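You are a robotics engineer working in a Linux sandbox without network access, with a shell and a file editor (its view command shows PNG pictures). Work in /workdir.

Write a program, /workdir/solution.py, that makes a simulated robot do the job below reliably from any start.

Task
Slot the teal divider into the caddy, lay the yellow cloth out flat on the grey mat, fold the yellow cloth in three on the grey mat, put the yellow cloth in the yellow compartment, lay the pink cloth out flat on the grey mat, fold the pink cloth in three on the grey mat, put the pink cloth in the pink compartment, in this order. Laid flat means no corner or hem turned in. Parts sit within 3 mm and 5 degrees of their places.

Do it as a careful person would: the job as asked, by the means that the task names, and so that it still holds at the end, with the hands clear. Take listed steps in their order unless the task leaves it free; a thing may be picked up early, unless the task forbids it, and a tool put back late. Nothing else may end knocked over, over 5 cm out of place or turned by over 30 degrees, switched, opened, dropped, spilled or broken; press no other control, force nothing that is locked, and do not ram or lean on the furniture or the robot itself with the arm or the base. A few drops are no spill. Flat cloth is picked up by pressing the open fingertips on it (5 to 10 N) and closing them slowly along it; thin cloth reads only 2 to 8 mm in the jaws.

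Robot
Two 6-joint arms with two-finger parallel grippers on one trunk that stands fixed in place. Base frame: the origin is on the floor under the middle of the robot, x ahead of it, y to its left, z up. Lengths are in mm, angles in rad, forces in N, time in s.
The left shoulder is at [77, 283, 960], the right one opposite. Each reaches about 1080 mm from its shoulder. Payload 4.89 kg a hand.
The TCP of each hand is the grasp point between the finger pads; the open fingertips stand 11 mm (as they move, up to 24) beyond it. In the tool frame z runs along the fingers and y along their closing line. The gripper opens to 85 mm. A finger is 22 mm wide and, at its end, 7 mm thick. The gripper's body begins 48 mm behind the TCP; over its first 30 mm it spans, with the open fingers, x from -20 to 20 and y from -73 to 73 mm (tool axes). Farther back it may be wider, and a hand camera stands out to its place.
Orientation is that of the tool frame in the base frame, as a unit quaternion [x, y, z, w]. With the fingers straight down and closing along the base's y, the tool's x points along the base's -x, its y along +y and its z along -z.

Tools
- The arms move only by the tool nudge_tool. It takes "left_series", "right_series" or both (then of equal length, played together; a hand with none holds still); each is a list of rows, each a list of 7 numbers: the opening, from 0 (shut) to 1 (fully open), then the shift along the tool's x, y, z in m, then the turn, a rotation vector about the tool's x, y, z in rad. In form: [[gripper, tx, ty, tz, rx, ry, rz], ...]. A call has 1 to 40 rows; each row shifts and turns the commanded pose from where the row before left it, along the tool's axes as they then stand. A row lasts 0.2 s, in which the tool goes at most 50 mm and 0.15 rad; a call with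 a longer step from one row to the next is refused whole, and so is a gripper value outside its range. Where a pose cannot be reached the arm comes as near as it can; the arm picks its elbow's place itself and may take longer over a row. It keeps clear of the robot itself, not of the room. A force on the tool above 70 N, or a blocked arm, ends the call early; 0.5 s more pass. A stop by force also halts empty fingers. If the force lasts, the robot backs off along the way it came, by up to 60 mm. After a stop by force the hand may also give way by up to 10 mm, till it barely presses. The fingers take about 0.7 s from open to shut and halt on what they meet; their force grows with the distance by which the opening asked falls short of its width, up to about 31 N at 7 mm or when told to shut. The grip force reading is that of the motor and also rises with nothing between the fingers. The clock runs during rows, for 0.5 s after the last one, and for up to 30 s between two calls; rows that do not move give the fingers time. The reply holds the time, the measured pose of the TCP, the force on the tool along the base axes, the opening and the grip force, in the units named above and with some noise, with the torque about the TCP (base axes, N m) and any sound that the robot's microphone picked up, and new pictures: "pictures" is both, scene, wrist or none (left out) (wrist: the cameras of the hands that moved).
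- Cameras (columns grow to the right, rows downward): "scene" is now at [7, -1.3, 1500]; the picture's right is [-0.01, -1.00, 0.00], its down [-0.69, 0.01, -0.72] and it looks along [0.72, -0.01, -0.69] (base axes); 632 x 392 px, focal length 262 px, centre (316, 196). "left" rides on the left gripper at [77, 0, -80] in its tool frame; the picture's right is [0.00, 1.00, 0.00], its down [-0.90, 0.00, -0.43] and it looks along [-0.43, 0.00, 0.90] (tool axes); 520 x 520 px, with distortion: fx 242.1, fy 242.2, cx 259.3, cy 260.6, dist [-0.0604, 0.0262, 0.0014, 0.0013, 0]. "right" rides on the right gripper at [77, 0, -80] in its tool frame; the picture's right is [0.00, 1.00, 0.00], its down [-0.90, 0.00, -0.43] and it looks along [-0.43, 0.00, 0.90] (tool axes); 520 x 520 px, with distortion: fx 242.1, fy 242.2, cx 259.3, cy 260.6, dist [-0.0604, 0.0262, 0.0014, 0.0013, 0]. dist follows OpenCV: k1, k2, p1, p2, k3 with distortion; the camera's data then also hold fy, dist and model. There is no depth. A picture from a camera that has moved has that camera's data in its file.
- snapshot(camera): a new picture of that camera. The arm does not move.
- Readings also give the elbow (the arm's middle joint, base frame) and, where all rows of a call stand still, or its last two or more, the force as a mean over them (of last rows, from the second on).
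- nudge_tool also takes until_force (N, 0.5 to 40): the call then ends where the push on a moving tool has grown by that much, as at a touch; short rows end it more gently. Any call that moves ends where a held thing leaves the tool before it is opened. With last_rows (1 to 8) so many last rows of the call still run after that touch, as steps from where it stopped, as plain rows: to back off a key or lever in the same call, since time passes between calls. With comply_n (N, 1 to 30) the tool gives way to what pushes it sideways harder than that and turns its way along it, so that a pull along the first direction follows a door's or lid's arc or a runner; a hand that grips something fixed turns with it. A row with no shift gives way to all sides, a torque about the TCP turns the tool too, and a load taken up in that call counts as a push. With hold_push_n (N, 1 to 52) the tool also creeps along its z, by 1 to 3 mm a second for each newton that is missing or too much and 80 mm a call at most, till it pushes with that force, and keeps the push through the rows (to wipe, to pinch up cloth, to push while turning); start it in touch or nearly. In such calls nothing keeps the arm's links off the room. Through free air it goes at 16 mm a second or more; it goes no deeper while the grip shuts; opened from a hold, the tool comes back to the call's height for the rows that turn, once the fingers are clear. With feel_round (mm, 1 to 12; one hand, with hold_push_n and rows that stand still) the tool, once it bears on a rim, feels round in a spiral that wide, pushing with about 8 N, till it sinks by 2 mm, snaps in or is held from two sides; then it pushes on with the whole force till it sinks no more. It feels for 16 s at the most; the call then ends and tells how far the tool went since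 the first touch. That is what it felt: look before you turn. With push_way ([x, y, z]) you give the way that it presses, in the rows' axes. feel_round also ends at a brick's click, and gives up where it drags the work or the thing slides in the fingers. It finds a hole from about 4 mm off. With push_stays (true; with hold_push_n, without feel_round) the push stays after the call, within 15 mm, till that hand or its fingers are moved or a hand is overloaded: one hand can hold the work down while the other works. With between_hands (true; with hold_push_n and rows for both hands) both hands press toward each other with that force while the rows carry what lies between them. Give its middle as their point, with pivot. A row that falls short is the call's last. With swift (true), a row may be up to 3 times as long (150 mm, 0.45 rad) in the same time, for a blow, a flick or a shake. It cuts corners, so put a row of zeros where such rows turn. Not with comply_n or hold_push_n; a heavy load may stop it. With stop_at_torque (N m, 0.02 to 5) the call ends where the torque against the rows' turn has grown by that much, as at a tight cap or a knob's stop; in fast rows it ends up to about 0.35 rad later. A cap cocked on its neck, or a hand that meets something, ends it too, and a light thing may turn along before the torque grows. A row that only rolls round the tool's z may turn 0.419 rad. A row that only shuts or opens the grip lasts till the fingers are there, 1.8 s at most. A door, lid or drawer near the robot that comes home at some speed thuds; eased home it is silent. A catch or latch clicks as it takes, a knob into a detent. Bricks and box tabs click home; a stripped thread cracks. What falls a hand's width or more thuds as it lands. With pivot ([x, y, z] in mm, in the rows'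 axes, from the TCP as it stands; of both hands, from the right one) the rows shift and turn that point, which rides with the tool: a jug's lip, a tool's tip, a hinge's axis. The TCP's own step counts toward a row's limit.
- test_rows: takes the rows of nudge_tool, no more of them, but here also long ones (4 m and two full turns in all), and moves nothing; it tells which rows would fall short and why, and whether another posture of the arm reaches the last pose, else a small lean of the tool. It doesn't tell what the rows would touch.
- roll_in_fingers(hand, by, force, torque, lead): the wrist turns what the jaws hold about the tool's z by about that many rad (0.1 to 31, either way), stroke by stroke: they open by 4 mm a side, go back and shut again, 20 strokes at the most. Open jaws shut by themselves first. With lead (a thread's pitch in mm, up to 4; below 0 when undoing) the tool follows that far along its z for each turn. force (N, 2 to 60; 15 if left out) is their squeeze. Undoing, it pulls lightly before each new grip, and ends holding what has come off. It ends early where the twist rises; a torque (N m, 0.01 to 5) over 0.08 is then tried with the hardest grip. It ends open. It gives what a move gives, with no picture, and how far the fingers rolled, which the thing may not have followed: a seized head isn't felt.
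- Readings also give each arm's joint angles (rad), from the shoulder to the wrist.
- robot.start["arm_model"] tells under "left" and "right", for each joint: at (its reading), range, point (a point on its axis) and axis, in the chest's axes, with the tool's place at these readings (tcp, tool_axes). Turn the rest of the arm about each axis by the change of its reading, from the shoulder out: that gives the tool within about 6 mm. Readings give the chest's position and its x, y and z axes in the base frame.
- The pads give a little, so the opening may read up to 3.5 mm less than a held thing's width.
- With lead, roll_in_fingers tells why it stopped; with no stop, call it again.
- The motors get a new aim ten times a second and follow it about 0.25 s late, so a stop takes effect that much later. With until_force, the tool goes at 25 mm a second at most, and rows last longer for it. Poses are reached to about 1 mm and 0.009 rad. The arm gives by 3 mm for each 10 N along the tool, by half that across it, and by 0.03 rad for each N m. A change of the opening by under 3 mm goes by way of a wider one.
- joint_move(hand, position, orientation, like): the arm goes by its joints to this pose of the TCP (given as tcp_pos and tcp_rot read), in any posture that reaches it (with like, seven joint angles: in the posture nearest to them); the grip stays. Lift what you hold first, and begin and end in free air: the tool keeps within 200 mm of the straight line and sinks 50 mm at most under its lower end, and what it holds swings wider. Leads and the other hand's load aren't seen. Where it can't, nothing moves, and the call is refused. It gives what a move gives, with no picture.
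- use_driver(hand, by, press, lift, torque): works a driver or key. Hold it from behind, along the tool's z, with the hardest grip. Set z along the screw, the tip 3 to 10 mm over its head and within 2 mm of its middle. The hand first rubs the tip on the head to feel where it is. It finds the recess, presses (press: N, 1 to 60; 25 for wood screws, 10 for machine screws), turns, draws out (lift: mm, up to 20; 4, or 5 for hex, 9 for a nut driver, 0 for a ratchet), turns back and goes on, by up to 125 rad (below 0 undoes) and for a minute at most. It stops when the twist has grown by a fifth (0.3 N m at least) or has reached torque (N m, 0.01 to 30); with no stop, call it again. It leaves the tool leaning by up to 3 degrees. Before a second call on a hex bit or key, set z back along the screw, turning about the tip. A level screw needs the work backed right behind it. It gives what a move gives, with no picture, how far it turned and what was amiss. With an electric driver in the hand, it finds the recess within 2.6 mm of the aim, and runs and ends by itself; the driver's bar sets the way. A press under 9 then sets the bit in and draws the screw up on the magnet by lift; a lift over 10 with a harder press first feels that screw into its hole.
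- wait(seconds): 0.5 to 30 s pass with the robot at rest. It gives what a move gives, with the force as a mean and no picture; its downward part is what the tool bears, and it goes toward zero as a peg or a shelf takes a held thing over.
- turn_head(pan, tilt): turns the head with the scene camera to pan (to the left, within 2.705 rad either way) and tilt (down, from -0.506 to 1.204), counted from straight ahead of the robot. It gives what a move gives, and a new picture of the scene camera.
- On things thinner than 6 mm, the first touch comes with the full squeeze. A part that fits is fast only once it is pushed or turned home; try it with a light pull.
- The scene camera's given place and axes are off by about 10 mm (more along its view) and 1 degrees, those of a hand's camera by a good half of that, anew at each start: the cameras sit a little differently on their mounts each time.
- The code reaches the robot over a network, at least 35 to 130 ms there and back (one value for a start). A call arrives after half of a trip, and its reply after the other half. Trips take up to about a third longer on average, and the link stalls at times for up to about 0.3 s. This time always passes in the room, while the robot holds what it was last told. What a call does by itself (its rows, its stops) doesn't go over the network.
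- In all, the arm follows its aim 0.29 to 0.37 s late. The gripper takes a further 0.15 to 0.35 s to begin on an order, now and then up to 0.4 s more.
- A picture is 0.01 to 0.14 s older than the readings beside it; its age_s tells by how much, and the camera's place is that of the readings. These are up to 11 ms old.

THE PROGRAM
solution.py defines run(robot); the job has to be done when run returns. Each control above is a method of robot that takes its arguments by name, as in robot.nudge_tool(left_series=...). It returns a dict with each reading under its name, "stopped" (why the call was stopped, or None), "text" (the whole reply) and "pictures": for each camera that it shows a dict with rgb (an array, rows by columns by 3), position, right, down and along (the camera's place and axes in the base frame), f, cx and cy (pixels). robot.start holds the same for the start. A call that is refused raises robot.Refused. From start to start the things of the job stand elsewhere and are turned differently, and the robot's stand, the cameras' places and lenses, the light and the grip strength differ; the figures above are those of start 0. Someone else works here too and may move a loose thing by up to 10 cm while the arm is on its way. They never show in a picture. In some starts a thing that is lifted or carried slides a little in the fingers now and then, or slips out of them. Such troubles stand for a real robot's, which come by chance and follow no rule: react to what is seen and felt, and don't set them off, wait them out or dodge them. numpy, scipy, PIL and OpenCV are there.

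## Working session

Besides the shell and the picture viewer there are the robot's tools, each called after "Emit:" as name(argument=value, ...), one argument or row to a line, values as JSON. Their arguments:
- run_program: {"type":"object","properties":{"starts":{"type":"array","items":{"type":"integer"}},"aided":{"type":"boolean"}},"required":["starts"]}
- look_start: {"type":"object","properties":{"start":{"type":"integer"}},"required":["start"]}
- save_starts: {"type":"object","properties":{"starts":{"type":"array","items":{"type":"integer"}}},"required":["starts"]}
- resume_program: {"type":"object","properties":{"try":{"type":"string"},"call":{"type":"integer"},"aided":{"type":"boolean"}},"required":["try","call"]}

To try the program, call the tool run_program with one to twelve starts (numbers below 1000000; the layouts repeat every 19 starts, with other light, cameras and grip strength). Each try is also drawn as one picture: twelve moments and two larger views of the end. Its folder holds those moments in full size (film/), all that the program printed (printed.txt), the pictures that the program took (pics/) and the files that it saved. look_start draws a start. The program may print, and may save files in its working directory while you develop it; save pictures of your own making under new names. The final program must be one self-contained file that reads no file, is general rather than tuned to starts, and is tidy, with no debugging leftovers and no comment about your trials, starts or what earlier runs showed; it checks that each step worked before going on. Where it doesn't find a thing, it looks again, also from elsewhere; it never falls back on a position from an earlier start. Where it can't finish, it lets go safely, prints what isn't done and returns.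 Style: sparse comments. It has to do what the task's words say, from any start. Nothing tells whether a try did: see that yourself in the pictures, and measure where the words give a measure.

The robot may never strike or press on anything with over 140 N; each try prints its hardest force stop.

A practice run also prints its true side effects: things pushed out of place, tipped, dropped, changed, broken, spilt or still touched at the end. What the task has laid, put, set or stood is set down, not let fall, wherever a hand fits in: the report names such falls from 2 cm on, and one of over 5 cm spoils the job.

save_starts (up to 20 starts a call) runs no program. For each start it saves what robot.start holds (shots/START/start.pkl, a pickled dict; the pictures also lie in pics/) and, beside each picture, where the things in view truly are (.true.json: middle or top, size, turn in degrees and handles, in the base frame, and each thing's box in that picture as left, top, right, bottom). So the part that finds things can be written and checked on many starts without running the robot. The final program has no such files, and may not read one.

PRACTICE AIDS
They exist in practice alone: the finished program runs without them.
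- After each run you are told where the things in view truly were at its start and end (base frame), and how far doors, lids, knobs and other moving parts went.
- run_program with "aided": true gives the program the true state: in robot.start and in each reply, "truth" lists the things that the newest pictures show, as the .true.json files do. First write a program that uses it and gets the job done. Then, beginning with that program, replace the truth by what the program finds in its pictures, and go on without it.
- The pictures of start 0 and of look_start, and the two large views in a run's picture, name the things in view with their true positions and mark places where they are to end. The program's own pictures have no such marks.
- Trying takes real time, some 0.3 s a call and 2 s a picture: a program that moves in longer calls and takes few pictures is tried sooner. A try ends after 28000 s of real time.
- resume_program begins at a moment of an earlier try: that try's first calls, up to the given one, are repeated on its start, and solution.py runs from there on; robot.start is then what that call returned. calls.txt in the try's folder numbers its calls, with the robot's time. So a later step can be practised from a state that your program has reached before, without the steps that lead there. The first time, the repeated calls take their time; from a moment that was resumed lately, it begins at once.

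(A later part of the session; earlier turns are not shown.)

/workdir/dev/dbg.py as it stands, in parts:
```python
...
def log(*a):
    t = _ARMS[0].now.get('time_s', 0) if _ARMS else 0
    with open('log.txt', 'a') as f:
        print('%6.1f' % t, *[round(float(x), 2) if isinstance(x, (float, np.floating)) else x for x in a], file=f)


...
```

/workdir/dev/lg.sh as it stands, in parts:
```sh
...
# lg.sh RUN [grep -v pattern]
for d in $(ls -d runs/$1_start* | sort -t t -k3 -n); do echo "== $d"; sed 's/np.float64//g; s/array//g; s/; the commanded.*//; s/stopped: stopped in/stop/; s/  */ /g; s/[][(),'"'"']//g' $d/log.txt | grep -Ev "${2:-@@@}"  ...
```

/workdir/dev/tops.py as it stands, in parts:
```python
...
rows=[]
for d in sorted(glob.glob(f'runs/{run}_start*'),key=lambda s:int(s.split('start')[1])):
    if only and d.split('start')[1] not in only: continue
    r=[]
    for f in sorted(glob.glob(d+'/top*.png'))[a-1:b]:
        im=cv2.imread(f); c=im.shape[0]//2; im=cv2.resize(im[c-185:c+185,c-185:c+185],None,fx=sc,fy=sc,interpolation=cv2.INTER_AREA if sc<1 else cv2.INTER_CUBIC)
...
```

Emit:
run_program(
  starts=[38,39,40,42,43,44,45,50,51,52,54,55],
  aided=true,
)

```text
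start 38: the program ran to its end; ended at 394 s after 193 calls; force stops 0; side effects: none; picture: runs/021_start38/film.png
truly, at the start (base frame, mm): caddy divider middle [1021.0, -112.0, 768.0], turned -69.0 degrees; yellow cloth middle [703.0, 300.0, 756.0]; grey mat top [760.0, -25.0, 742.0], turned -90.0 degrees; yellow compartment top [765.0, -285.0, 745.0], turned -90.0 degrees; pink cloth middle [877.0, 318.0, 757.0]; pink compartment top [765.0, -415.0, 745.0], turned -90.0 degrees; wash tub middle [792.0, 311.0, 757.0], turned -85.0 degrees; tin middle [715.0, 470.0, 749.0], turned -78.0 degrees; ring cutter middle [815.0, 470.0, 750.0], turned -90.0 degrees; pink box right front ear middle [689.0, 568.0, 741.0], turned to -0.0 degrees (shut 90.0, open 0.0); cloth caddy middle [765.0, -350.0, 760.0], turned -90.0 degrees
truly, at the end (base frame, mm): caddy divider middle [764.0, -348.0, 767.0], turned 0.0 degrees; yellow cloth middle [782.0, -35.0, 744.0]; grey mat top [760.0, -25.0, 742.0], turned -90.0 degrees; yellow compartment top [765.0, -284.0, 745.0], turned -90.0 degrees; pink cloth middle [875.0, 317.0, 757.0]; wash tub middle [792.0, 311.0, 757.0], turned -85.0 degrees; tin middle [715.0, 470.0, 749.0], turned -78.0 degrees; ring cutter middle [815.0, 470.0, 750.0], turned -90.0 degrees; pink box right front ear middle [689.0, 568.0, 741.0], turned to -0.0 degrees (shut 90.0, open 0.0); divider rest middle [1034.0, -108.0, 749.0], turned -68.0 degrees; pink box right side middle [791.0, 568.0, 741.0], turned to 0.0 degrees (shut 90.0, open 0.0); cloth caddy middle [765.0, -349.0, 760.0], turned -90.0 degrees; pink box right back ear middle [893.0, 568.0, 741.0], turned to 0.0 degrees (shut 90.0, open 0.0); pink box wall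 top middle [661.0, 680.0, 741.0], turned to -0.0 degrees (shut 90.0, open 0.0); pink box front wall middle [690.0, 680.0, 741.0], turned to -0.0 degrees (shut 90.0, open 0.0); pink box inner wall middle [633.0, 680.0, 741.0], turned to -0.0 degrees (shut 90.0, open 0.0)
truly, parts that move: pink box right front ear turns from 90 (shut) to 0 (open) degrees: -0 at the start, -0 to -0 on the way, -0 at the end; pink box inner wall turns from 90 (shut) to 0 (open) degrees: -0 at the start, -0 to -0 on the way, -0 at the end; pink box wall top turns from 90 (shut) to 0 (open) degrees: -0 at the start, -0 to -0 on the way, -0 at the end; pink box front wall turns from 90 (shut) to 0 (open) degrees: -0 at the start, -0 to -0 on the way, -0 at the end; pink box right side turns from 90 (shut) to 0 (open) degrees: 0 at the start, 0 to 0 on the way, 0 at the end; pink box right back ear turns from 90 (shut) to 0 (open) degrees: 0 at the start, 0 to 0 on the way, 0 at the end; pink box right lid wing turns from 90 (shut) to 0 (open) degrees: 0 at the start, 0 to 0 on the way, 0 at the end

start 39: the program ran to its end; ended at 408 s after 205 calls; force stops 0; side effects: none; picture: runs/021_start39/film.png
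truly, at the start (base frame, mm): caddy divider middle [904.0, -158.0, 768.0], turned -101.0 degrees; yellow cloth middle [596.0, 238.0, 756.0]; grey mat top [660.0, -75.0, 742.0], turned -90.0 degrees; yellow compartment top [665.0, -335.0, 745.0], turned -90.0 degrees; pink cloth middle [769.0, 218.0, 757.0]; pink compartment top [665.0, -465.0, 745.0], turned -90.0 degrees; cloth caddy middle [665.0, -400.0, 760.0], turned -90.0 degrees; wash tub middle [685.0, 230.0, 757.0], turned -97.0 degrees; tin middle [615.0, 420.0, 749.0], turned -78.0 degrees; ring cutter middle [715.0, 420.0, 750.0], turned -90.0 degrees
truly, at the end (base frame, mm): caddy divider middle [664.0, -401.0, 767.0], turned 0.0 degrees; yellow cloth middle [664.0, -328.0, 753.0]; grey mat top [660.0, -75.0, 742.0], turned -90.0 degrees; yellow compartment top [665.0, -335.0, 745.0], turned -90.0 degrees; pink cloth middle [667.0, -441.0, 753.0]; pink compartment top [665.0, -465.0, 745.0], turned -90.0 degrees; cloth caddy middle [665.0, -400.0, 760.0], turned -90.0 degrees; tin middle [615.0, 420.0, 749.0], turned -78.0 degrees; pink box right front ear middle [589.0, 518.0, 741.0], turned to -0.0 degrees (shut 90.0, open 0.0); pink box inner wall middle [533.0, 630.0, 741.0], turned to -0.0 degrees (shut 90.0, open 0.0); pink box wall top middle [561.0, 630.0, 741.0], turned to -0.0 degrees (shut 90.0, open 0.0); pink box front wall middle [590.0, 630.0, 741.0], turned to -0.0 degrees (shut 90.0, open 0.0); ring cutter middle [715.0, 420.0, 750.0], turned -90.0 degrees; pink box right side middle [691.0, 518.0, 741.0], turned to 0.0 degrees (shut 90.0, open 0.0); folded teal t-shirt middle [596.0, -806.0, 770.0], turned -89.0 degrees; pink box middle [691.0, 630.0, 741.0], turned -90.0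 degrees
truly, parts that move: pink box right front ear turns from 90 (shut) to 0 (open) degrees: -0 at the start, -0 to -0 on the way, -0 at the end; pink box inner wall turns from 90 (shut) to 0 (open) degrees: -0 at the start, -0 to -0 on the way, -0 at the end; pink box wall top turns from 90 (shut) to 0 (open) degrees: -0 at the start, -0 to -0 on the way, -0 at the end; pink box front wall turns from 90 (shut) to 0 (open) degrees: -0 at the start, -0 to -0 on the way, -0 at the end; pink box right side turns from 90 (shut) to 0 (open) degrees: 0 at the start, 0 to 0 on the way, 0 at the end; pink box right back ear turns from 90 (shut) to 0 (open) degrees: 0 at the start, 0 to 0 on the way, 0 at the end; pink box right lid wing turns from 90 (shut) to 0 (open) degrees: 0 at the start, 0 to 0 on the way, 0 at the end; pink box back wall turns from 90 (shut) to 0 (open) degrees: -0 at the start, -0 to -0 on the way, -0 at the end

start 40: the program crashed; ended at 74 s after 47 calls; force stops 0; side effects: caddy divider is still touched; picture: runs/021_start40/film.png
truly, at the start (base frame, mm): caddy divider middle [1006.0, -160.0, 768.0], turned -91.0 degrees; yellow cloth middle [709.0, 200.0, 756.0]; grey mat top [760.0, -125.0, 742.0], turned -90.0 degrees; yellow compartment top [765.0, -385.0, 745.0], turned -90.0 degrees; pink cloth middle [883.0, 183.0, 757.0]; pink compartment top [765.0, -515.0, 745.0], turned -90.0 degrees; cloth caddy middle [765.0, -450.0, 760.0], turned -90.0 degrees; tin middle [715.0, 370.0, 749.0], turned -78.0 degrees; wash tub middle [798.0, 193.0, 757.0], turned -96.0 degrees; ring cutter middle [815.0, 370.0, 750.0], turned -90.0 degrees; pink box right front ear middle [689.0, 468.0, 741.0], turned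 to -0.0 degrees (shut 90.0, open 0.0); pink box right side middle [791.0, 468.0, 741.0], turned to 0.0 degrees (shut 90.0, open 0.0)
truly, at the end (base frame, mm): caddy divider middle [766.0, -449.0, 825.0], turned 0.0 degrees; grey mat top [760.0, -125.0, 742.0], turned -90.0 degrees; yellow compartment top [765.0, -385.0, 745.0], turned -90.0 degrees; pink cloth middle [883.0, 183.0, 757.0]; pink compartment top [765.0, -515.0, 745.0], turned -90.0 degrees; cloth caddy middle [765.0, -450.0, 760.0], turned -90.0 degrees; divider rest middle [1016.0, -162.0, 749.0], turned -91.0 degrees; folded teal t-shirt middle [696.0, -856.0, 770.0], turned -89.0 degrees; folded teal t-shirt middle [693.0, -865.0, 750.0], turned -91.0 degrees
truly, parts that move: pink box right front ear turns from 90 (shut) to 0 (open) degrees: -0 at the start, -0 to -0 on the way, -0 at the end; pink box right side turns from 90 (shut) to 0 (open) degrees: 0 at the start, 0 to 0 on the way, 0 at the end; pink box inner wall turns from 90 (shut) to 0 (open) degrees: -0 at the start, -0 to -0 on the way, -0 at the end; pink box wall top turns from 90 (shut) to 0 (open) degrees: -0 at the start, -0 to -0 on the way, -0 at the end; pink box front wall turns from 90 (shut) to 0 (open) degrees: -0 at the start, -0 to -0 on the way, -0 at the end; pink box left front ear turns from 90 (shut) to 0 (open) degrees: -0 at the start, -0 to -0 on the way, -0 at the end
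Traceback (most recent call last):
  File "solution.py", line 1356, in run
    Divider(table).slot_in()
    ~~~~~~~~~~~~~~~~~~~~~~^^
  File "solution.py", line 849, in slot_in
    if self.enter(2.5 + 0.7 * (attempt % 3)) and self.press_home():
       ~~~~~~~~~~^^^^^^^^^^^^^^^^^^^^^^^^^^^
  File "solution.py", line 811, in enter
    self.measure_hold()
    ~~~~~~~~~~~~~~~~~^^
  File "solution.py", line 796, in measure_hold
    raise Failed('the held divider could not be seen')
<run_path>.Failed: the held divider could not be seen

start 42: the program ran to its end; ended at 400 s after 207 calls; force stops 0; side effects: none; picture: runs/021_start42/film.png
truly, at the start (base frame, mm): caddy divider middle [845.0, -176.0, 768.0], turned -98.0 degrees; yellow cloth middle [555.0, 252.0, 756.0]; grey mat top [610.0, -75.0, 742.0], turned -90.0 degrees; yellow compartment top [615.0, -335.0, 745.0], turned -90.0 degrees; pink cloth middle [729.0, 261.0, 757.0]; pink compartment top [615.0, -465.0, 745.0], turned -90.0 degrees; cloth caddy middle [615.0, -400.0, 760.0], turned -90.0 degrees; divider rest middle [845.0, -176.0, 749.0], turned -98.0 degrees; wash tub middle [644.0, 258.0, 757.0], turned -88.0 degrees; tin middle [565.0, 420.0, 749.0], turned -78.0 degrees; ring cutter middle [665.0, 420.0, 750.0], turned -90.0 degrees
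truly, at the end (base frame, mm): caddy divider middle [614.0, -398.0, 767.0], turned 0.0 degrees; yellow cloth middle [619.0, -323.0, 752.0]; grey mat top [610.0, -75.0, 742.0], turned -90.0 degrees; yellow compartment top [615.0, -333.0, 745.0], turned -90.0 degrees; pink cloth middle [620.0, -452.0, 752.0]; pink compartment top [614.0, -463.0, 745.0], turned -90.0 degrees; cloth caddy middle [614.0, -398.0, 760.0], turned -90.0 degrees; tin middle [565.0, 420.0, 749.0], turned -78.0 degrees; pink box right front ear middle [539.0, 518.0, 741.0], turned to -0.0 degrees (shut 90.0, open 0.0); ring cutter middle [665.0, 420.0, 750.0], turned -90.0 degrees; pink box right side middle [641.0, 518.0, 741.0], turned to 0.0 degrees (shut 90.0, open 0.0); pink box inner wall middle [483.0, 630.0, 741.0], turned to -0.0 degrees (shut 90.0, open 0.0); pink box wall top middle [511.0, 630.0, 741.0], turned to -0.0 degrees (shut 90.0, open 0.0); pink box front wall middle [540.0, 630.0, 741.0], turned to -0.0 degrees (shut 90.0, open 0.0); wash tub middle [644.0, 258.0, 757.0], turned -88.0 degrees; pink box middle [641.0, 630.0, 741.0], turned -90.0 degrees
truly, parts that move: pink box right front ear turns from 90 (shut) to 0 (open) degrees: -0 at the start, -0 to -0 on the way, -0 at the end; pink box right side turns from 90 (shut) to 0 (open) degrees: 0 at the start, 0 to 0 on the way, 0 at the end; pink box inner wall turns from 90 (shut) to 0 (open) degrees: -0 at the start, -0 to -0 on the way, -0 at the end; pink box wall top turns from 90 (shut) to 0 (open) degrees: -0 at the start, -0 to -0 on the way, -0 at the end; pink box front wall turns from 90 (shut) to 0 (open) degrees: -0 at the start, -0 to -0 on the way, -0 at the end; pink box right back ear turns from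 90 (shut) to 0 (open) degrees: 0 at the start, 0 to 0 on the way, 0 at the end; pink box right lid wing turns from 90 (shut) to 0 (open) degrees: 0 at the start, 0 to 0 on the way, 0 at the end; pink box back wall turns from 90 (shut) to 0 (open) degrees: -0 at the start, -0 to -0 on the way, -0 at the end

start 43: the program ran to its end; ended at 417 s after 199 calls; force stops 0; side effects: none; picture: runs/021_start43/film.png
truly, at the start (base frame, mm): caddy divider middle [898.0, -115.0, 768.0], turned -71.0 degrees; yellow cloth middle [608.0, 331.0, 756.0]; grey mat top [660.0, 25.0, 742.0], turned -90.0 degrees; yellow compartment top [665.0, -235.0, 745.0], turned -90.0 degrees; pink cloth middle [781.0, 349.0, 757.0]; pink compartment top [665.0, -365.0, 745.0], turned -90.0 degrees; cloth caddy middle [665.0, -300.0, 760.0], turned -90.0 degrees; wash tub middle [696.0, 342.0, 757.0], turned -85.0 degrees
truly, at the end (base frame, mm): caddy divider middle [666.0, -298.0, 767.0], turned 0.0 degrees; yellow cloth middle [595.0, 45.0, 749.0]; grey mat top [660.0, 25.0, 742.0], turned -90.0 degrees; pink cloth middle [779.0, 348.0, 757.0]; pink compartment top [668.0, -364.0, 745.0], turned -90.0 degrees; cloth caddy middle [667.0, -299.0, 760.0], turned -90.0 degrees; wash tub middle [696.0, 342.0, 757.0], turned -85.0 degrees; divider rest middle [900.0, -114.0, 749.0], turned -71.0 degrees; tin middle [615.0, 520.0, 749.0], turned -78.0 degrees; ring cutter middle [715.0, 520.0, 750.0], turned -90.0 degrees
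truly, parts that move: pink box right front ear turns from 90 (shut) to 0 (open) degrees: -0 at the start, -0 to -0 on the way, -0 at the end; pink box right side turns from 90 (shut) to 0 (open) degrees: 0 at the start, 0 to 0 on the way, 0 at the end; pink box inner wall turns from 90 (shut) to 0 (open) degrees: -0 at the start, -0 to -0 on the way, -0 at the end; pink box wall top turns from 90 (shut) to 0 (open) degrees: -0 at the start, -0 to -0 on the way, -0 at the end; pink box front wall turns from 90 (shut) to 0 (open) degrees: -0 at the start, -0 to -0 on the way, -0 at the end; pink box right back ear turns from 90 (shut) to 0 (open) degrees: 0 at the start, 0 to 0 on the way, 0 at the end; pink box right lid wing turns from 90 (shut) to 0 (open) degrees: 0 at the start, 0 to 0 on the way, 0 at the end

start 44: the program ran to its end; ended at 492 s after 238 calls; force stops 0; side effects: none; picture: runs/021_start44/film.png
truly, at the start (base frame, mm): caddy divider middle [908.0, -57.0, 768.0], turned -78.0 degrees; yellow cloth middle [661.0, 314.0, 756.0]; grey mat top [660.0, -25.0, 742.0], turned -90.0 degrees; yellow compartment top [665.0, -285.0, 745.0], turned -90.0 degrees; pink cloth middle [831.0, 275.0, 757.0]; pink compartment top [665.0, -415.0, 745.0], turned -90.0 degrees; cloth caddy middle [665.0, -350.0, 760.0], turned -90.0 degrees; tin middle [615.0, 470.0, 749.0], turned -78.0 degrees; wash tub middle [748.0, 296.0, 757.0], turned -104.0 degrees; ring cutter middle [715.0, 470.0, 750.0], turned -90.0 degrees; pink box right front ear middle [589.0, 568.0, 741.0], turned to -0.0 degrees (shut 90.0, open 0.0); pink box right side middle [691.0, 568.0, 741.0], turned to 0.0 degrees (shut 90.0, open 0.0)
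truly, at the end (base frame, mm): caddy divider middle [716.0, 246.0, 771.0], turned 118.0 degrees; yellow cloth middle [672.0, -270.0, 754.0]; grey mat top [660.0, -25.0, 742.0], turned -90.0 degrees; yellow compartment top [669.0, -284.0, 745.0], turned -90.0 degrees; pink cloth middle [673.0, -408.0, 752.0]; pink compartment top [670.0, -414.0, 745.0], turned -90.0 degrees; cloth caddy middle [669.0, -349.0, 760.0], turned -90.0 degrees; tin middle [615.0, 470.0, 749.0], turned -78.0 degrees; pink box right front ear middle [589.0, 568.0, 741.0], turned to -0.0 degrees (shut 90.0, open 0.0); ring cutter middle [715.0, 470.0, 750.0], turned -90.0 degrees; pink box inner wall middle [533.0, 680.0, 741.0], turned to -0.0 degrees (shut 90.0, open 0.0); pink box right side middle [691.0, 568.0, 741.0], turned to 0.0 degrees (shut 90.0, open 0.0); pink box wall top middle [561.0, 680.0, 741.0], turned to -0.0 degrees (shut 90.0, open 0.0); pink box front wall middle [590.0, 680.0, 741.0], turned to -0.0 degrees (shut 90.0, open 0.0); folded teal t-shirt middle [596.0, -756.0, 770.0], turned -89.0 degrees; wash tub middle [750.0, 301.0, 757.0], turned -103.0 degrees
truly, parts that move: pink box right front ear turns from 90 (shut) to 0 (open) degrees: -0 at the start, -0 to -0 on the way, -0 at the end; pink box right side turns from 90 (shut) to 0 (open) degrees: 0 at the start, 0 to 0 on the way, 0 at the end; pink box inner wall turns from 90 (shut) to 0 (open) degrees: -0 at the start, -0 to -0 on the way, -0 at the end; pink box wall top turns from 90 (shut) to 0 (open) degrees: -0 at the start, -0 to -0 on the way, -0 at the end; pink box front wall turns from 90 (shut) to 0 (open) degrees: -0 at the start, -0 to -0 on the way, -0 at the end; pink box right back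 ear turns from 90 (shut) to 0 (open) degrees: 0 at the start, 0 to 0 on the way, 0 at the end; pink box right lid wing turns from 90 (shut) to 0 (open) degrees: 0 at the start, 0 to 0 on the way, 0 at the end; pink box back wall turns from 90 (shut) to 0 (open) degrees: -0 at the start, -0 to -0 on the way, -0 at the end

start 45: the program ran to its end; ended at 499 s after 241 calls; force stops 0; side effects: none; picture: runs/021_start45/film.png
truly, at the start (base frame, mm): caddy divider middle [950.0, -119.0, 768.0], turned -103.0 degrees; yellow cloth middle [742.0, 307.0, 756.0]; grey mat top [710.0, -25.0, 742.0], turned -90.0 degrees; yellow compartment top [715.0, -285.0, 745.0], turned -90.0 degrees; pink cloth middle [907.0, 250.0, 757.0]; pink compartment top [715.0, -415.0, 745.0], turned -90.0 degrees; cloth caddy middle [715.0, -350.0, 760.0], turned -90.0 degrees; tin middle [665.0, 470.0, 749.0], turned -78.0 degrees; ring cutter middle [765.0, 470.0, 750.0], turned -90.0 degrees; wash tub middle [827.0, 280.0, 757.0], turned -110.0 degrees; pink box right front ear middle [639.0, 568.0, 741.0], turned to -0.0 degrees (shut 90.0, open 0.0); pink box right side middle [741.0, 568.0, 741.0], turned to 0.0 degrees (shut 90.0, open 0.0); pink box right back ear middle [843.0, 568.0, 741.0], turned to 0.0 degrees (shut 90.0, open 0.0)
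truly, at the end (base frame, mm): caddy divider middle [719.0, -351.0, 767.0], turned 0.0 degrees; yellow cloth middle [723.0, -273.0, 752.0]; grey mat top [710.0, -25.0, 742.0], turned -90.0 degrees; yellow compartment top [719.0, -285.0, 745.0], turned -90.0 degrees; pink cloth middle [728.0, -408.0, 751.0]; pink compartment top [719.0, -415.0, 745.0], turned -90.0 degrees; cloth caddy middle [719.0, -350.0, 760.0], turned -90.0 degrees; tin middle [665.0, 470.0, 749.0], turned -78.0 degrees; pink box right front ear middle [639.0, 568.0, 741.0], turned to -0.0 degrees (shut 90.0, open 0.0); pink box inner wall middle [583.0, 680.0, 741.0], turned to -0.0 degrees (shut 90.0, open 0.0); pink box wall top middle [611.0, 680.0, 741.0], turned to -0.0 degrees (shut 90.0, open 0.0); folded teal t-shirt middle [646.0, -756.0, 770.0], turned -89.0 degrees; ring cutter middle [765.0, 470.0, 750.0], turned -90.0 degrees; pink box front wall middle [640.0, 680.0, 741.0], turned to -0.0 degrees (shut 90.0, open 0.0); pink box right side middle [741.0, 568.0, 741.0], turned to 0.0 degrees (shut 90.0, open 0.0); divider rest middle [951.0, -119.0, 749.0], turned -103.0 degrees
truly, parts that move: pink box right front ear turns from 90 (shut) to 0 (open) degrees: -0 at the start, -0 to -0 on the way, -0 at the end; pink box right side turns from 90 (shut) to 0 (open) degrees: 0 at the start, 0 to 0 on the way, 0 at the end; pink box right back ear turns from 90 (shut) to 0 (open) degrees: 0 at the start, 0 to 0 on the way, 0 at the end; pink box inner wall turns from 90 (shut) to 0 (open) degrees: -0 at the start, -0 to -0 on the way, -0 at the end; pink box wall top turns from 90 (shut) to 0 (open) degrees: -0 at the start, -0 to -0 on the way, -0 at the end; pink box front wall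 turns from 90 (shut) to 0 (open) degrees: -0 at the start, -0 to -0 on the way, -0 at the end; pink box right lid wing turns from 90 (shut) to 0 (open) degrees: 0 at the start, 0 to 0 on the way, 0 at the end; pink box back wall turns from 90 (shut) to 0 (open) degrees: -0 at the start, -0 to -0 on the way, -0 at the end

start 50: the program ran to its end; ended at 828 s after 412 calls; force stops 0; side effects: none; picture: runs/021_start50/film.png
truly, at the start (base frame, mm): caddy divider middle [958.0, 84.0, 768.0], turned -84.0 degrees; yellow cloth middle [685.0, 377.0, 756.0]; grey mat top [710.0, 75.0, 742.0], turned -90.0 degrees; yellow compartment top [715.0, -185.0, 745.0], turned -90.0 degrees; pink cloth middle [859.0, 370.0, 757.0]; pink compartment top [715.0, -315.0, 745.0], turned -90.0 degrees; cloth caddy middle [715.0, -250.0, 760.0], turned -90.0 degrees; wash tub middle [774.0, 375.0, 757.0], turned -93.0 degrees
truly, at the end (base frame, mm): caddy divider middle [714.0, -251.0, 767.0], turned 0.0 degrees; yellow cloth middle [716.0, -177.0, 752.0]; grey mat top [710.0, 75.0, 742.0], turned -90.0 degrees; yellow compartment top [713.0, -186.0, 745.0], turned -90.0 degrees; pink cloth middle [725.0, 71.0, 744.0]; wash tub middle [772.0, 376.0, 757.0], turned -93.0 degrees; tin middle [665.0, 570.0, 749.0], turned -78.0 degrees; ring cutter middle [765.0, 570.0, 750.0], turned -90.0 degrees; divider rest middle [971.0, 83.0, 749.0], turned -84.0 degrees; pink box right front ear middle [639.0, 668.0, 741.0], turned to -0.0 degrees (shut 90.0, open 0.0); pink box right side middle [741.0, 668.0, 741.0], turned to 0.0 degrees (shut 90.0, open 0.0); pink box right back ear middle [843.0, 668.0, 741.0], turned to 0.0 degrees (shut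 90.0, open 0.0); cloth caddy middle [713.0, -251.0, 760.0], turned -90.0 degrees; pink box front wall middle [640.0, 780.0, 741.0], turned to -0.0 degrees (shut 90.0, open 0.0); pink box wall top middle [611.0, 780.0, 741.0], turned to -0.0 degrees (shut 90.0, open 0.0); pink box inner wall middle [583.0, 780.0, 741.0], turned to -0.0 degrees (shut 90.0, open 0.0)
truly, parts that move: pink box right front ear turns from 90 (shut) to 0 (open) degrees: -0 at the start, -0 to -0 on the way, -0 at the end; pink box right side turns from 90 (shut) to 0 (open) degrees: 0 at the start, 0 to 0 on the way, 0 at the end; pink box right back ear turns from 90 (shut) to 0 (open) degrees: 0 at the start, 0 to 0 on the way, 0 at the end; pink box right lid wing turns from 90 (shut) to 0 (open) degrees: 0 at the start, 0 to 0 on the way, 0 at the end; pink box front wall turns from 90 (shut) to 0 (open) degrees: -0 at the start, -0 to -0 on the way, -0 at the end; pink box wall top turns from 90 (shut) to 0 (open) degrees: -0 at the start, -0 to -0 on the way, -0 at the end; pink box inner wall turns from 90 (shut) to 0 (open) degrees: -0 at the start, -0 to -0 on the way, -0 at the end; pink box back wall turns from 90 (shut) to 0 (open) degrees: -0 at the start, -0 to -0 on the way, -0 at the end

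start 51: the program ran to its end; ended at 382 s after 187 calls; force stops 0; side effects: none; picture: runs/021_start51/film.png
truly, at the start (base frame, mm): caddy divider middle [880.0, -11.0, 768.0], turned -95.0 degrees; yellow cloth middle [648.0, 277.0, 756.0]; grey mat top [660.0, -25.0, 742.0], turned -90.0 degrees; yellow compartment top [665.0, -285.0, 745.0], turned -90.0 degrees; pink cloth middle [818.0, 314.0, 757.0]; pink compartment top [665.0, -415.0, 745.0], turned -90.0 degrees; cloth caddy middle [665.0, -350.0, 760.0], turned -90.0 degrees; tin middle [615.0, 470.0, 749.0], turned -78.0 degrees; wash tub middle [734.0, 298.0, 757.0], turned -79.0 degrees; ring cutter middle [715.0, 470.0, 750.0], turned -90.0 degrees; pink box right front ear middle [589.0, 568.0, 741.0], turned to -0.0 degrees (shut 90.0, open 0.0); pink box right side middle [691.0, 568.0, 741.0], turned to 0.0 degrees (shut 90.0, open 0.0)
truly, at the end (base frame, mm): caddy divider middle [663.0, -348.0, 767.0], turned 0.0 degrees; yellow cloth middle [641.0, -24.0, 744.0]; grey mat top [660.0, -25.0, 742.0], turned -90.0 degrees; pink cloth middle [816.0, 313.0, 757.0]; pink compartment top [664.0, -413.0, 745.0], turned -90.0 degrees; cloth caddy middle [664.0, -348.0, 760.0], turned -90.0 degrees; wash tub middle [734.0, 297.0, 757.0], turned -79.0 degrees; divider rest middle [879.0, -11.0, 749.0], turned -95.0 degrees; tin middle [615.0, 470.0, 749.0], turned -78.0 degrees; ring cutter middle [715.0, 470.0, 750.0], turned -90.0 degrees
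truly, parts that move: pink box right front ear turns from 90 (shut) to 0 (open) degrees: -0 at the start, -0 to -0 on the way, -0 at the end; pink box right side turns from 90 (shut) to 0 (open) degrees: 0 at the start, 0 to 0 on the way, 0 at the end; pink box inner wall turns from 90 (shut) to 0 (open) degrees: -0 at the start, -0 to -0 on the way, -0 at the end; pink box wall top turns from 90 (shut) to 0 (open) degrees: -0 at the start, -0 to -0 on the way, -0 at the end; pink box front wall turns from 90 (shut) to 0 (open) degrees: -0 at the start, -0 to -0 on the way, -0 at the end; pink box right back ear turns from 90 (shut) to 0 (open) degrees: 0 at the start, 0 to 0 on the way, 0 at the end; pink box right lid wing turns from 90 (shut) to 0 (open) degrees: 0 at the start, 0 to 0 on the way, 0 at the end

start 52: the program ran to its end; ended at 504 s after 251 calls; force stops 0; side effects: none; picture: runs/021_start52/film.png
truly, at the start (base frame, mm): caddy divider middle [961.0, -185.0, 768.0], turned -109.0 degrees; yellow cloth middle [633.0, 209.0, 756.0]; grey mat top [710.0, -75.0, 742.0], turned -90.0 degrees; yellow compartment top [715.0, -335.0, 745.0], turned -90.0 degrees; pink cloth middle [807.0, 207.0, 757.0]; pink compartment top [715.0, -465.0, 745.0], turned -90.0 degrees; wash tub middle [722.0, 210.0, 757.0], turned -91.0 degrees; tin middle [665.0, 420.0, 749.0], turned -78.0 degrees; ring cutter middle [765.0, 420.0, 750.0], turned -90.0 degrees; cloth caddy middle [715.0, -400.0, 760.0], turned -90.0 degrees; pink box right side middle [741.0, 518.0, 741.0], turned to 0.0 degrees (shut 90.0, open 0.0); pink box right front ear middle [639.0, 518.0, 741.0], turned to -0.0 degrees (shut 90.0, open 0.0); pink box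 right back ear middle [843.0, 518.0, 741.0], turned to 0.0 degrees (shut 90.0, open 0.0)
truly, at the end (base frame, mm): caddy divider middle [718.0, -398.0, 767.0], turned 0.0 degrees; yellow cloth middle [723.0, -322.0, 751.0]; grey mat top [710.0, -75.0, 742.0], turned -90.0 degrees; yellow compartment top [718.0, -333.0, 745.0], turned -90.0 degrees; pink cloth middle [738.0, -432.0, 766.0]; pink compartment top [719.0, -463.0, 745.0], turned -90.0 degrees; cloth caddy middle [719.0, -398.0, 760.0], turned -90.0 degrees; tin middle [665.0, 420.0, 749.0], turned -78.0 degrees; pink box right front ear middle [639.0, 518.0, 741.0], turned to -0.0 degrees (shut 90.0, open 0.0); pink box inner wall middle [583.0, 630.0, 741.0], turned to -0.0 degrees (shut 90.0, open 0.0); pink box wall top middle [611.0, 630.0, 741.0], turned to -0.0 degrees (shut 90.0, open 0.0); pink box front wall middle [640.0, 630.0, 741.0], turned to -0.0 degrees (shut 90.0, open 0.0); pink box right side middle [741.0, 518.0, 741.0], turned to 0.0 degrees (shut 90.0, open 0.0); ring cutter middle [765.0, 420.0, 750.0], turned -90.0 degrees; folded teal t-shirt middle [646.0, -806.0, 770.0], turned -89.0 degrees; divider rest middle [960.0, -185.0, 749.0], turned -109.0 degrees
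truly, parts that move: pink box right side turns from 90 (shut) to 0 (open) degrees: 0 at the start, 0 to 0 on the way, 0 at the end; pink box right front ear turns from 90 (shut) to 0 (open) degrees: -0 at the start, -0 to -0 on the way, -0 at the end; pink box right back ear turns from 90 (shut) to 0 (open) degrees: 0 at the start, 0 to 0 on the way, 0 at the end; pink box inner wall turns from 90 (shut) to 0 (open) degrees: -0 at the start, -0 to -0 on the way, -0 at the end; pink box wall top turns from 90 (shut) to 0 (open) degrees: -0 at the start, -0 to -0 on the way, -0 at the end; pink box front wall turns from 90 (shut) to 0 (open) degrees: -0 at the start, -0 to -0 on the way, -0 at the end; pink box right lid wing turns from 90 (shut) to 0 (open) degrees: 0 at the start, 0 to 0 on the way, 0 at the end; pink box back wall turns from 90 (shut) to 0 (open) degrees: -0 at the start, -0 to -0 on the way, -0 at the end

start 54: the program ran to its end; ended at 454 s after 228 calls; force stops 0; side effects: none; picture: runs/021_start54/film.png
truly, at the start (base frame, mm): caddy divider middle [843.0, -91.0, 768.0], turned -87.0 degrees; yellow cloth middle [616.0, 233.0, 756.0]; grey mat top [610.0, -75.0, 742.0], turned -90.0 degrees; yellow compartment top [615.0, -335.0, 745.0], turned -90.0 degrees; pink cloth middle [788.0, 262.0, 757.0]; pink compartment top [615.0, -465.0, 745.0], turned -90.0 degrees; wash tub middle [704.0, 250.0, 757.0], turned -81.0 degrees; ring cutter middle [665.0, 420.0, 750.0], turned -90.0 degrees; tin middle [565.0, 420.0, 749.0], turned -78.0 degrees; cloth caddy middle [615.0, -400.0, 760.0], turned -90.0 degrees; pink box right side middle [641.0, 518.0, 741.0], turned to 0.0 degrees (shut 90.0, open 0.0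); pink box right back ear middle [743.0, 518.0, 741.0], turned to 0.0 degrees (shut 90.0, open 0.0); pink box right front ear middle [539.0, 518.0, 741.0], turned to -0.0 degrees (shut 90.0, open 0.0); divider rest middle [843.0, -91.0, 749.0], turned -87.0 degrees; pink box right lid wing middle [843.0, 529.0, 741.0], turned to 0.0 degrees (shut 90.0, open 0.0)
truly, at the end (base frame, mm): caddy divider middle [614.0, -399.0, 767.0], turned 0.0 degrees; yellow cloth middle [618.0, -330.0, 752.0]; grey mat top [610.0, -75.0, 742.0], turned -90.0 degrees; yellow compartment top [615.0, -334.0, 745.0], turned -90.0 degrees; pink cloth middle [616.0, -457.0, 753.0]; pink compartment top [615.0, -464.0, 745.0], turned -90.0 degrees; cloth caddy middle [615.0, -399.0, 760.0], turned -90.0 degrees; tin middle [565.0, 420.0, 749.0], turned -78.0 degrees; pink box right front ear middle [539.0, 518.0, 741.0], turned to -0.0 degrees (shut 90.0, open 0.0); ring cutter middle [665.0, 420.0, 750.0], turned -90.0 degrees; pink box right side middle [641.0, 518.0, 741.0], turned to 0.0 degrees (shut 90.0, open 0.0); pink box inner wall middle [483.0, 630.0, 741.0], turned to -0.0 degrees (shut 90.0, open 0.0); pink box wall top middle [511.0, 630.0, 741.0], turned to -0.0 degrees (shut 90.0, open 0.0); pink box front wall middle [540.0, 630.0, 741.0], turned to -0.0 degrees (shut 90.0, open 0.0); pink box middle [641.0, 630.0, 741.0], turned -90.0 degrees; pink box right back ear middle [743.0, 518.0, 741.0], turned to 0.0 degrees (shut 90.0, open 0.0)
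truly, parts that move: pink box right side turns from 90 (shut) to 0 (open) degrees: 0 at the start, 0 to 0 on the way, 0 at the end; pink box right back ear turns from 90 (shut) to 0 (open) degrees: 0 at the start, 0 to 0 on the way, 0 at the end; pink box right front ear turns from 90 (shut) to 0 (open) degrees: -0 at the start, -0 to -0 on the way, -0 at the end; pink box right lid wing turns from 90 (shut) to 0 (open) degrees: 0 at the start, 0 to 0 on the way, 0 at the end; pink box inner wall turns from 90 (shut) to 0 (open) degrees: -0 at the start, -0 to -0 on the way, -0 at the end; pink box wall top turns from 90 (shut) to 0 (open) degrees: -0 at the start, -0 to -0 on the way, -0 at the end; pink box front wall turns from 90 (shut) to 0 (open) degrees: -0 at the start, -0 to -0 on the way, -0 at the end; pink box back wall turns from 90 (shut) to 0 (open) degrees: -0 at the start, -0 to -0 on the way, -0 at the end

start 55: the program ran to its end; ended at 438 s after 215 calls; force stops 0; side effects: none; picture: runs/021_start55/film.png
truly, at the start (base frame, mm): caddy divider middle [1010.0, -75.0, 768.0], turned -112.0 degrees; yellow cloth middle [702.0, 311.0, 756.0]; grey mat top [760.0, 25.0, 742.0], turned -90.0 degrees; yellow compartment top [765.0, -235.0, 745.0], turned -90.0 degrees; pink cloth middle [876.0, 313.0, 757.0]; pink compartment top [765.0, -365.0, 745.0], turned -90.0 degrees; wash tub middle [791.0, 314.0, 757.0], turned -90.0 degrees; tin middle [715.0, 520.0, 749.0], turned -78.0 degrees; cloth caddy middle [765.0, -300.0, 760.0], turned -90.0 degrees; ring cutter middle [815.0, 520.0, 750.0], turned -90.0 degrees; pink box right front ear middle [689.0, 618.0, 741.0], turned to -0.0 degrees (shut 90.0,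 open 0.0)
truly, at the end (base frame, mm): caddy divider middle [759.0, 206.0, 775.0], turned 83.0 degrees; yellow cloth middle [781.0, 23.0, 746.0]; grey mat top [760.0, 25.0, 742.0], turned -90.0 degrees; yellow compartment top [767.0, -235.0, 745.0], turned -90.0 degrees; pink cloth middle [874.0, 313.0, 757.0]; wash tub middle [791.0, 315.0, 757.0], turned -90.0 degrees; tin middle [715.0, 520.0, 749.0], turned -78.0 degrees; ring cutter middle [815.0, 520.0, 750.0], turned -90.0 degrees; divider rest middle [1012.0, -76.0, 749.0], turned -112.0 degrees; pink box right front ear middle [689.0, 618.0, 741.0], turned to -0.0 degrees (shut 90.0, open 0.0); pink box right side middle [791.0, 618.0, 741.0], turned to 0.0 degrees (shut 90.0, open 0.0); pink box right back ear middle [893.0, 618.0, 741.0], turned to 0.0 degrees (shut 90.0, open 0.0); cloth caddy middle [767.0, -300.0, 760.0], turned -90.0 degrees; pink box front wall middle [690.0, 730.0, 741.0], turned to -0.0 degrees (shut 90.0, open 0.0); pink box wall top middle [661.0, 730.0, 741.0], turned to -0.0 degrees (shut 90.0, open 0.0); pink box inner wall middle [633.0, 730.0, 741.0], turned to -0.0 degrees (shut 90.0, open 0.0)
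truly, parts that move: pink box right front ear turns from 90 (shut) to 0 (open) degrees: -0 at the start, -0 to -0 on the way, -0 at the end; pink box inner wall turns from 90 (shut) to 0 (open) degrees: -0 at the start, -0 to -0 on the way, -0 at the end; pink box right side turns from 90 (shut) to 0 (open) degrees: 0 at the start, 0 to 0 on the way, 0 at the end; pink box right back ear turns from 90 (shut) to 0 (open) degrees: 0 at the start, 0 to 0 on the way, 0 at the end; pink box right lid wing turns from 90 (shut) to 0 (open) degrees: 0 at the start, 0 to 0 on the way, 0 at the end; pink box front wall turns from 90 (shut) to 0 (open) degrees: -0 at the start, -0 to -0 on the way, -0 at the end; pink box wall top turns from 90 (shut) to 0 (open) degrees: -0 at the start, -0 to -0 on the way, -0 at the end
```

```bash
cd /workdir; for s in 40 44 55; do echo == $s; sed 's/np.float64//g; s/array//g; s/; the commanded.*//; s/stopped: stopped in/stop/; s/: the force on the tool changed.*//; s/  */ /g; s/[][(),'"'"']//g' runs/021_start$s/log.txt | awk '/SHEET/{exit} {print}' | grep -Ev "calib" | cut -c1-130; done
```

```text
== 40
 0.0 VARIANT 2 {gap: 30}
 41.0 fit_caddy  765.87 -450.15 0.05 149. 8.79 0.09 60 20 57 19
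 42.4 fit_caddy  766.55 -450.55 -0.01 149.21 8.74 0.09 60 20 20 59 20 14
 50.0 standing 1006.97 -159.57 767.05 88.55 301.49
 59.1 closed 4.9 0.05 0.22 0.92 -0.01 0.08 0.0
 64.7 fit_caddy  766.03 -450.39 -0.09 149. 8.89 0.07 30 17 37 20
== 44
 0.0 VARIANT 6 {recess: 8}
 39.4 fit_caddy  665.13 -349.03 -0.26 149.35 8.87 0.1 60 20 16 53 20 20
 40.8 fit_caddy  664.82 -349.15 -0.22 149.08 8.84 0.09 60 20 20 58 20 14
 48.0 standing 906.32 -57.03 767.5  -78.23 300.4
 57.4 closed 4.8  0.11 -0.06 0.03 -0.01 0.03 -0.01
 62.8 fit_caddy  664.79 -349.69 -0.23 149. 8.99 0.06 35 17 43 20
 68.0 seen -0.48 0. -0.23 -1.73 0.01 -0.  -14.83 297.8
 76.6 seen -1.91 0.01 0.34 -1.73 0.01 -0.  -28.01 298.02
 76.6 far 18.75 -9.3   0.4 0. -0.5 -0.02 0.05 -0.02
 78.2 wall -3.3 0.6 1.  -0.02 -0.03 -0.05
 86.6 seen -0.92 0. -0.11 -1.73 0.01 -0.  -18.5 298.58
 86.6 near  -1.07 -19.58 0.1 0.1 3.5 0.01 0.58 -0.03
 89.3 seen -1.77 0.01 0.18  2.37 -0.01 0.  -14.81 298.23
 97.9 seen  1.96 -0.01 0.43  2.37 -0.01 0.  -5.59 298.64
 97.9 far 6.45 0.86 1. 0. 3.4 0.03 -0.56 0.02
 101.2 seen  2.09 -0.01 0.01  2.15 -0.01 0.  -14.41 298.26
 109.8 seen  1.28 -0.01 0.76  2.15 -0.01 0.  -4.69 298.45
 109.8 far 5.96 1.26 -1.3 -0.2 2.2 0.0 -0.5 0.0
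== 55
 0.0 VARIANT 17 {taut: 3}
 41.2 fit_caddy  766.32 -299.85 0.22 149.05 8.85 0.1 60 20 17 47 20 20
 42.5 fit_caddy  766.31 -300.05 0.16 149.05 8.84 0.08 60 20 20 56 20 12
 50.5 standing 1011.02 -75.94 766.05 67.76 300.31
 59.9 closed 4.8  0.22 -0.08 0.02 0.01 0.03 -0.01
 66.2 fit_caddy  765.51 -299.89 0.23 149. 8.96 0.1 33 17 38 20
 71.1 seen  1.88 0.01 -0.04 0.65 0. 0.  -14.92 297.18
 79.5 seen 0.89 0. 0.55 0.65 0. 0.  -26.2 297.68
 79.5 far 18.77 -7.46  0.1 -0.4 -0.8 -0.01 -0.02 0.0
 80.9 wall -2. -0.6 -0.6 0.01 0.04 0.02
 89.2 seen 0.34 0. 0.22 0.65 0. 0.  -19.73 298.74
 89.2 near  -0.62 -20.37 -1.1 0.6 1.2 -0.01 0.42 -0.06
 91.8 seen 1.26 0. 0.05 2.31 0.01 0.  -14.44 297.56
 100.3 seen 2.29 0.01 0.28 2.31 0.01 0.  -26.56 297.72
 100.3 far 19.96 -6.64  0.5 -0.3 -1.  0.02 -0.02 0.02
 101.8 wall 0. 0.3 0.2 -0.02 -0.01 0.0
 110.1 seen 2.2 0.01 0.18 2.31 0.01 0.  -18.52 298.99
 110.1 near  -0.66 -19.19 0.8 1.1 2.  0.05 0.4 -0.09
 112.6 seen 3.15 0.01 0.53 2.32 0.01 0.  -16.11 297.49
 121.1 seen 2.17 0.01 0.3  2.32 0.01 0.  -24.97 297.54
 121.1 far 18.98 -6.02 -0.2 0.5 0.1 0.02 0.02 -0.01
 122.5 wall -0.5 -0.1 -0.4 -0.02 -0.01 -0.01
 130.8 seen 1.92 0.01 0.46 2.32 0.01 0.  -17.14 298.94
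 130.8 near  -0.37 -17.51  0.7 -2.7 2.3 -0.04 0.36 -0.07
```

```bash
cd /workdir && cat > dev/sum.py <<'EOF'
import sys,glob,re
for d in sorted(glob.glob(f'runs/{sys.argv[1]}_start*'),key=lambda s:int(s.split('start')[1])):
    if sys.argv[2:] and d.split('start')[1] not in sys.argv[2:]: continue
    out=[]
    try: lines=open(d+'/log.txt').readlines()
    except OSError: continue
    for l in lines:
        w=re.sub(r"np.float64|np.int64|array|[][(),']",' ',l).split()
        if len(w)<2: continue
        k=w[1]
        if k=='VARIANT': out.append(' '.join(w[2:]))
        elif k=='SHEET': out.append(f"#{w[2]}:{w[w.index('side')+1]}"+(f"/{max(map(int,w[w.index('ang')+1:w.index('ang')+5]))}" if int(w[w.index('side')+1])>245 else ''))
        elif k=='span': out.append(f'LAY{float(w[2]):.0f}')
        elif k=='pinched' and min(float(x) for x in w[3::2])<1.3: out.append('miss')
        elif k=='folded': out.append('FOLD')
        elif k=='hanging': out.append(f'hang{w[2]}')
        elif k=='seated': out.append(f'seated@{w[0]}')
        elif k in('LOST','FAILED','CADDY','STORED','NOTE'): out.append(' '.join(w[1:])+('\n    ' if k=='CADDY' else ''))
    print(d.split('start')[1],*out,'END',w[0])
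EOF
python3 dev/sum.py 021
```

```text
38 0 {} seated@97.1 #1:173 LAY170 #2:235 #3:238 LAY155 #4:238 #5:240 LAY182 #6:242 #7:251/129 #8:249/112 #9:254/110 #10:253/137 #11:256/142 miss LAY230 #12:253/125 #13:252/107 FAILED the yellow cloth could not be laid flat END 394.0
39 1 { taut : 4 lean : 45 recess : 8 gap : 42 tilt : 0} seated@97.5 #1:173 LAY193 #2:252/123 #3:254/107 FOLD #4:150 hang96 CADDY 128 -21 119 45 -138 40 -129 -23 22.0
     #7:175 LAY212 #8:248/94 #9:254/102 #10:255/102 miss FOLD #11:149 hang100 CADDY 123 -15 128 49 -121 62 -127 -6 30.0
     END 408.2
40 2 { gap : 30} END 64.7
42 4 { gap : 42} seated@97.3 #1:172 LAY178 #2:252/106 #3:257/106 miss FOLD #4:156 hang100 CADDY 130 -12 131 59 -134 29 -122 -21 44.0
     #7:174 LAY205 #8:250/103 #9:256/111 #10:257/111 FOLD #11:155 hang68 CADDY 122 -14 132 62 -137 30 -116 -38 33.0
     END 399.8
43 5 { recess : 14 clear : -4} seated@101.0 #1:173 LAY179 #2:237 LAY218 #3:233 #4:251/107 #5:254/106 FOLD #6:150 hang224 #8:250/102 LAY217 #9:249/106 #10:255/102 #11:256/98 FOLD #12:150 hang192 FAILED the yellow cloth could not be folded and put away END 417.4
44 6 { recess : 8} #1:171 #2:152 LAY180 #3:221 LAY229 #4:253/114 #5:256/102 #6:256/98 FOLD #7:151 hang104 CADDY 130 -12 125 60 -132 30 -121 -22 28.0
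     #10:173 LAY178 #11:211 #12:254/106 #13:256/98 FOLD #14:152 hang100 CADDY 126 -22 127 57 -129 43 -117 -28 30.0
     END 491.8
45 7 { tilt : 8} seated@103.3 #1:173 LAY173 #2:250/141 LAY227 #3:244 #4:254/102 #5:255/102 FOLD #6:152 hang92 CADDY 126 -27 127 55 -125 51 -125 -29 26.0
     #9:176 #10:201 LAY199 #11:253/106 #12:256/102 #13:257/102 FOLD #14:155 hang88 CADDY 132 -21 130 59 -133 35 -114 -40 30.0
     END 498.6
50 12 { tilt : 0} seated@119.8 #1:172 LAY171 #2:249/116 #3:254/102 miss FOLD #4:156 hang188 #6:185 LAY229 #7:248/107 #8:253/102 #9:255/102 FOLD #10:154 hang88 CADDY 128 50 -135 40 -121 -23 121 -33 41.0
     #13:174 #14:199 LAY183 #15:248/106 #16:255/102 #17:256/98 FOLD #18:152 hang196 #20:189 LAY222 #21:247/102 #22:255/111 #23:251/115 #24:255/115 #25:251/115 LAY222 #26:250/119 #27:251/111 #28:255/119 #29:253/115 #30:256/115 #31:252/114 LAY224 #32:253/119 FAILED the pink cloth could not be laid flat END 828.0
51 13 { taut : 3 lean : 20 tilt : 0 gap : 30} seated@100.1 #1:172 LAY186 #2:246/130 #3:251/98 #4:253/98 #5:256/99 FOLD #6:154 hang224 #8:246/104 LAY226 #9:249/110 #10:254/106 miss FOLD #11:154 hang220 FAILED the yellow cloth could not be folded and put away END 381.9
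52 14 { recess : -6} seated@104.0 #1:173 LAY184 #2:238 LAY220 #3:247/107 #4:252/115 #5:254/136 #6:255/134 #7:255/115 FOLD #8:153 hang92 CADDY 133 -10 128 58 -134 31 -118 -33 36.0
     #11:175 miss LAY192 #12:243 #13:255/102 #14:257/94 FOLD #15:154 hang92 CADDY 113 61 -82 88 -116 -10 130 -14 72.0
     END 503.6
54 16 { taut : 3 recess : 8 tilt : 8} seated@93.4 #1:172 LAY175 #2:239 #3:243 LAY223 #4:251/115 #5:256/106 FOLD #6:152 hang88 CADDY 134 -18 127 43 -134 19 -115 -42 30.0
     #9:175 LAY218 #10:244 #11:254/115 #12:256/111 miss FOLD #13:151 hang100 CADDY 129 -9 125 56 -137 33 -124 -29 32.0
     END 453.6
55 17 { taut : 3} #1:173 #2:158 LAY192 #3:202 #4:226 LAY226 #5:245 #6:252/102 #7:255/106 #8:255/102 #9:255/102 #10:247/102 LAY229 #11:235 LAY244 #12:223 LAY225 #13:250/106 FAILED the yellow cloth could not be laid flat END 438.3
```

```bash
cd /workdir && cat > dev/kinds.py <<'EOF'
import sys,glob,cv2,numpy as np
# kinds.py RUN scale percols [starts]: strip, curtain and caddy pictures of each store
run,sc,per=sys.argv[1],float(sys.argv[2]),int(sys.argv[3]); only=sys.argv[4:]
T=[]
for d in sorted(glob.glob(f'runs/{run}_start*'),key=lambda s:int(s.split('start')[1])):
    if only and d.split('start')[1] not in only: continue
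    fs=sorted(glob.glob(d+'/top*.png'))
    for i,f in enumerate(fs):
        if 'curtain' not in f: continue
        a=cv2.imread(fs[i-1])[190:330,105:415]; b=cv2.imread(f)[140:400,105:415]
        c=np.rot90(cv2.imread(fs[i+1])[100:420,170:350])[:,5:-5] if i+1<len(fs) and 'caddy' in fs[i+1] else np.zeros((180,310,3),np.uint8)
        im=cv2.resize(np.vstack([a,b[:170],c]),None,fx=sc,fy=sc,interpolation=cv2.INTER_AREA if sc<1 else cv2.INTER_CUBIC)
        cv2.putText(im,d.split('start')[1]+':'+fs[i-1].split('top')[1][:2],(2,12),0,0.5,(0,0,255),1); T.append(np.pad(im,((0,4),(0,4),(0,0))))
T+=[T[0]*0]*(-len(T)%per)
cv2.imwrite('v/a.png',np.vstack([np.hstack(T[i:i+per]) for i in range(0,len(T),per)]))
EOF
python3 dev/kinds.py 021 0.85 7
```

```text
(no output)
```

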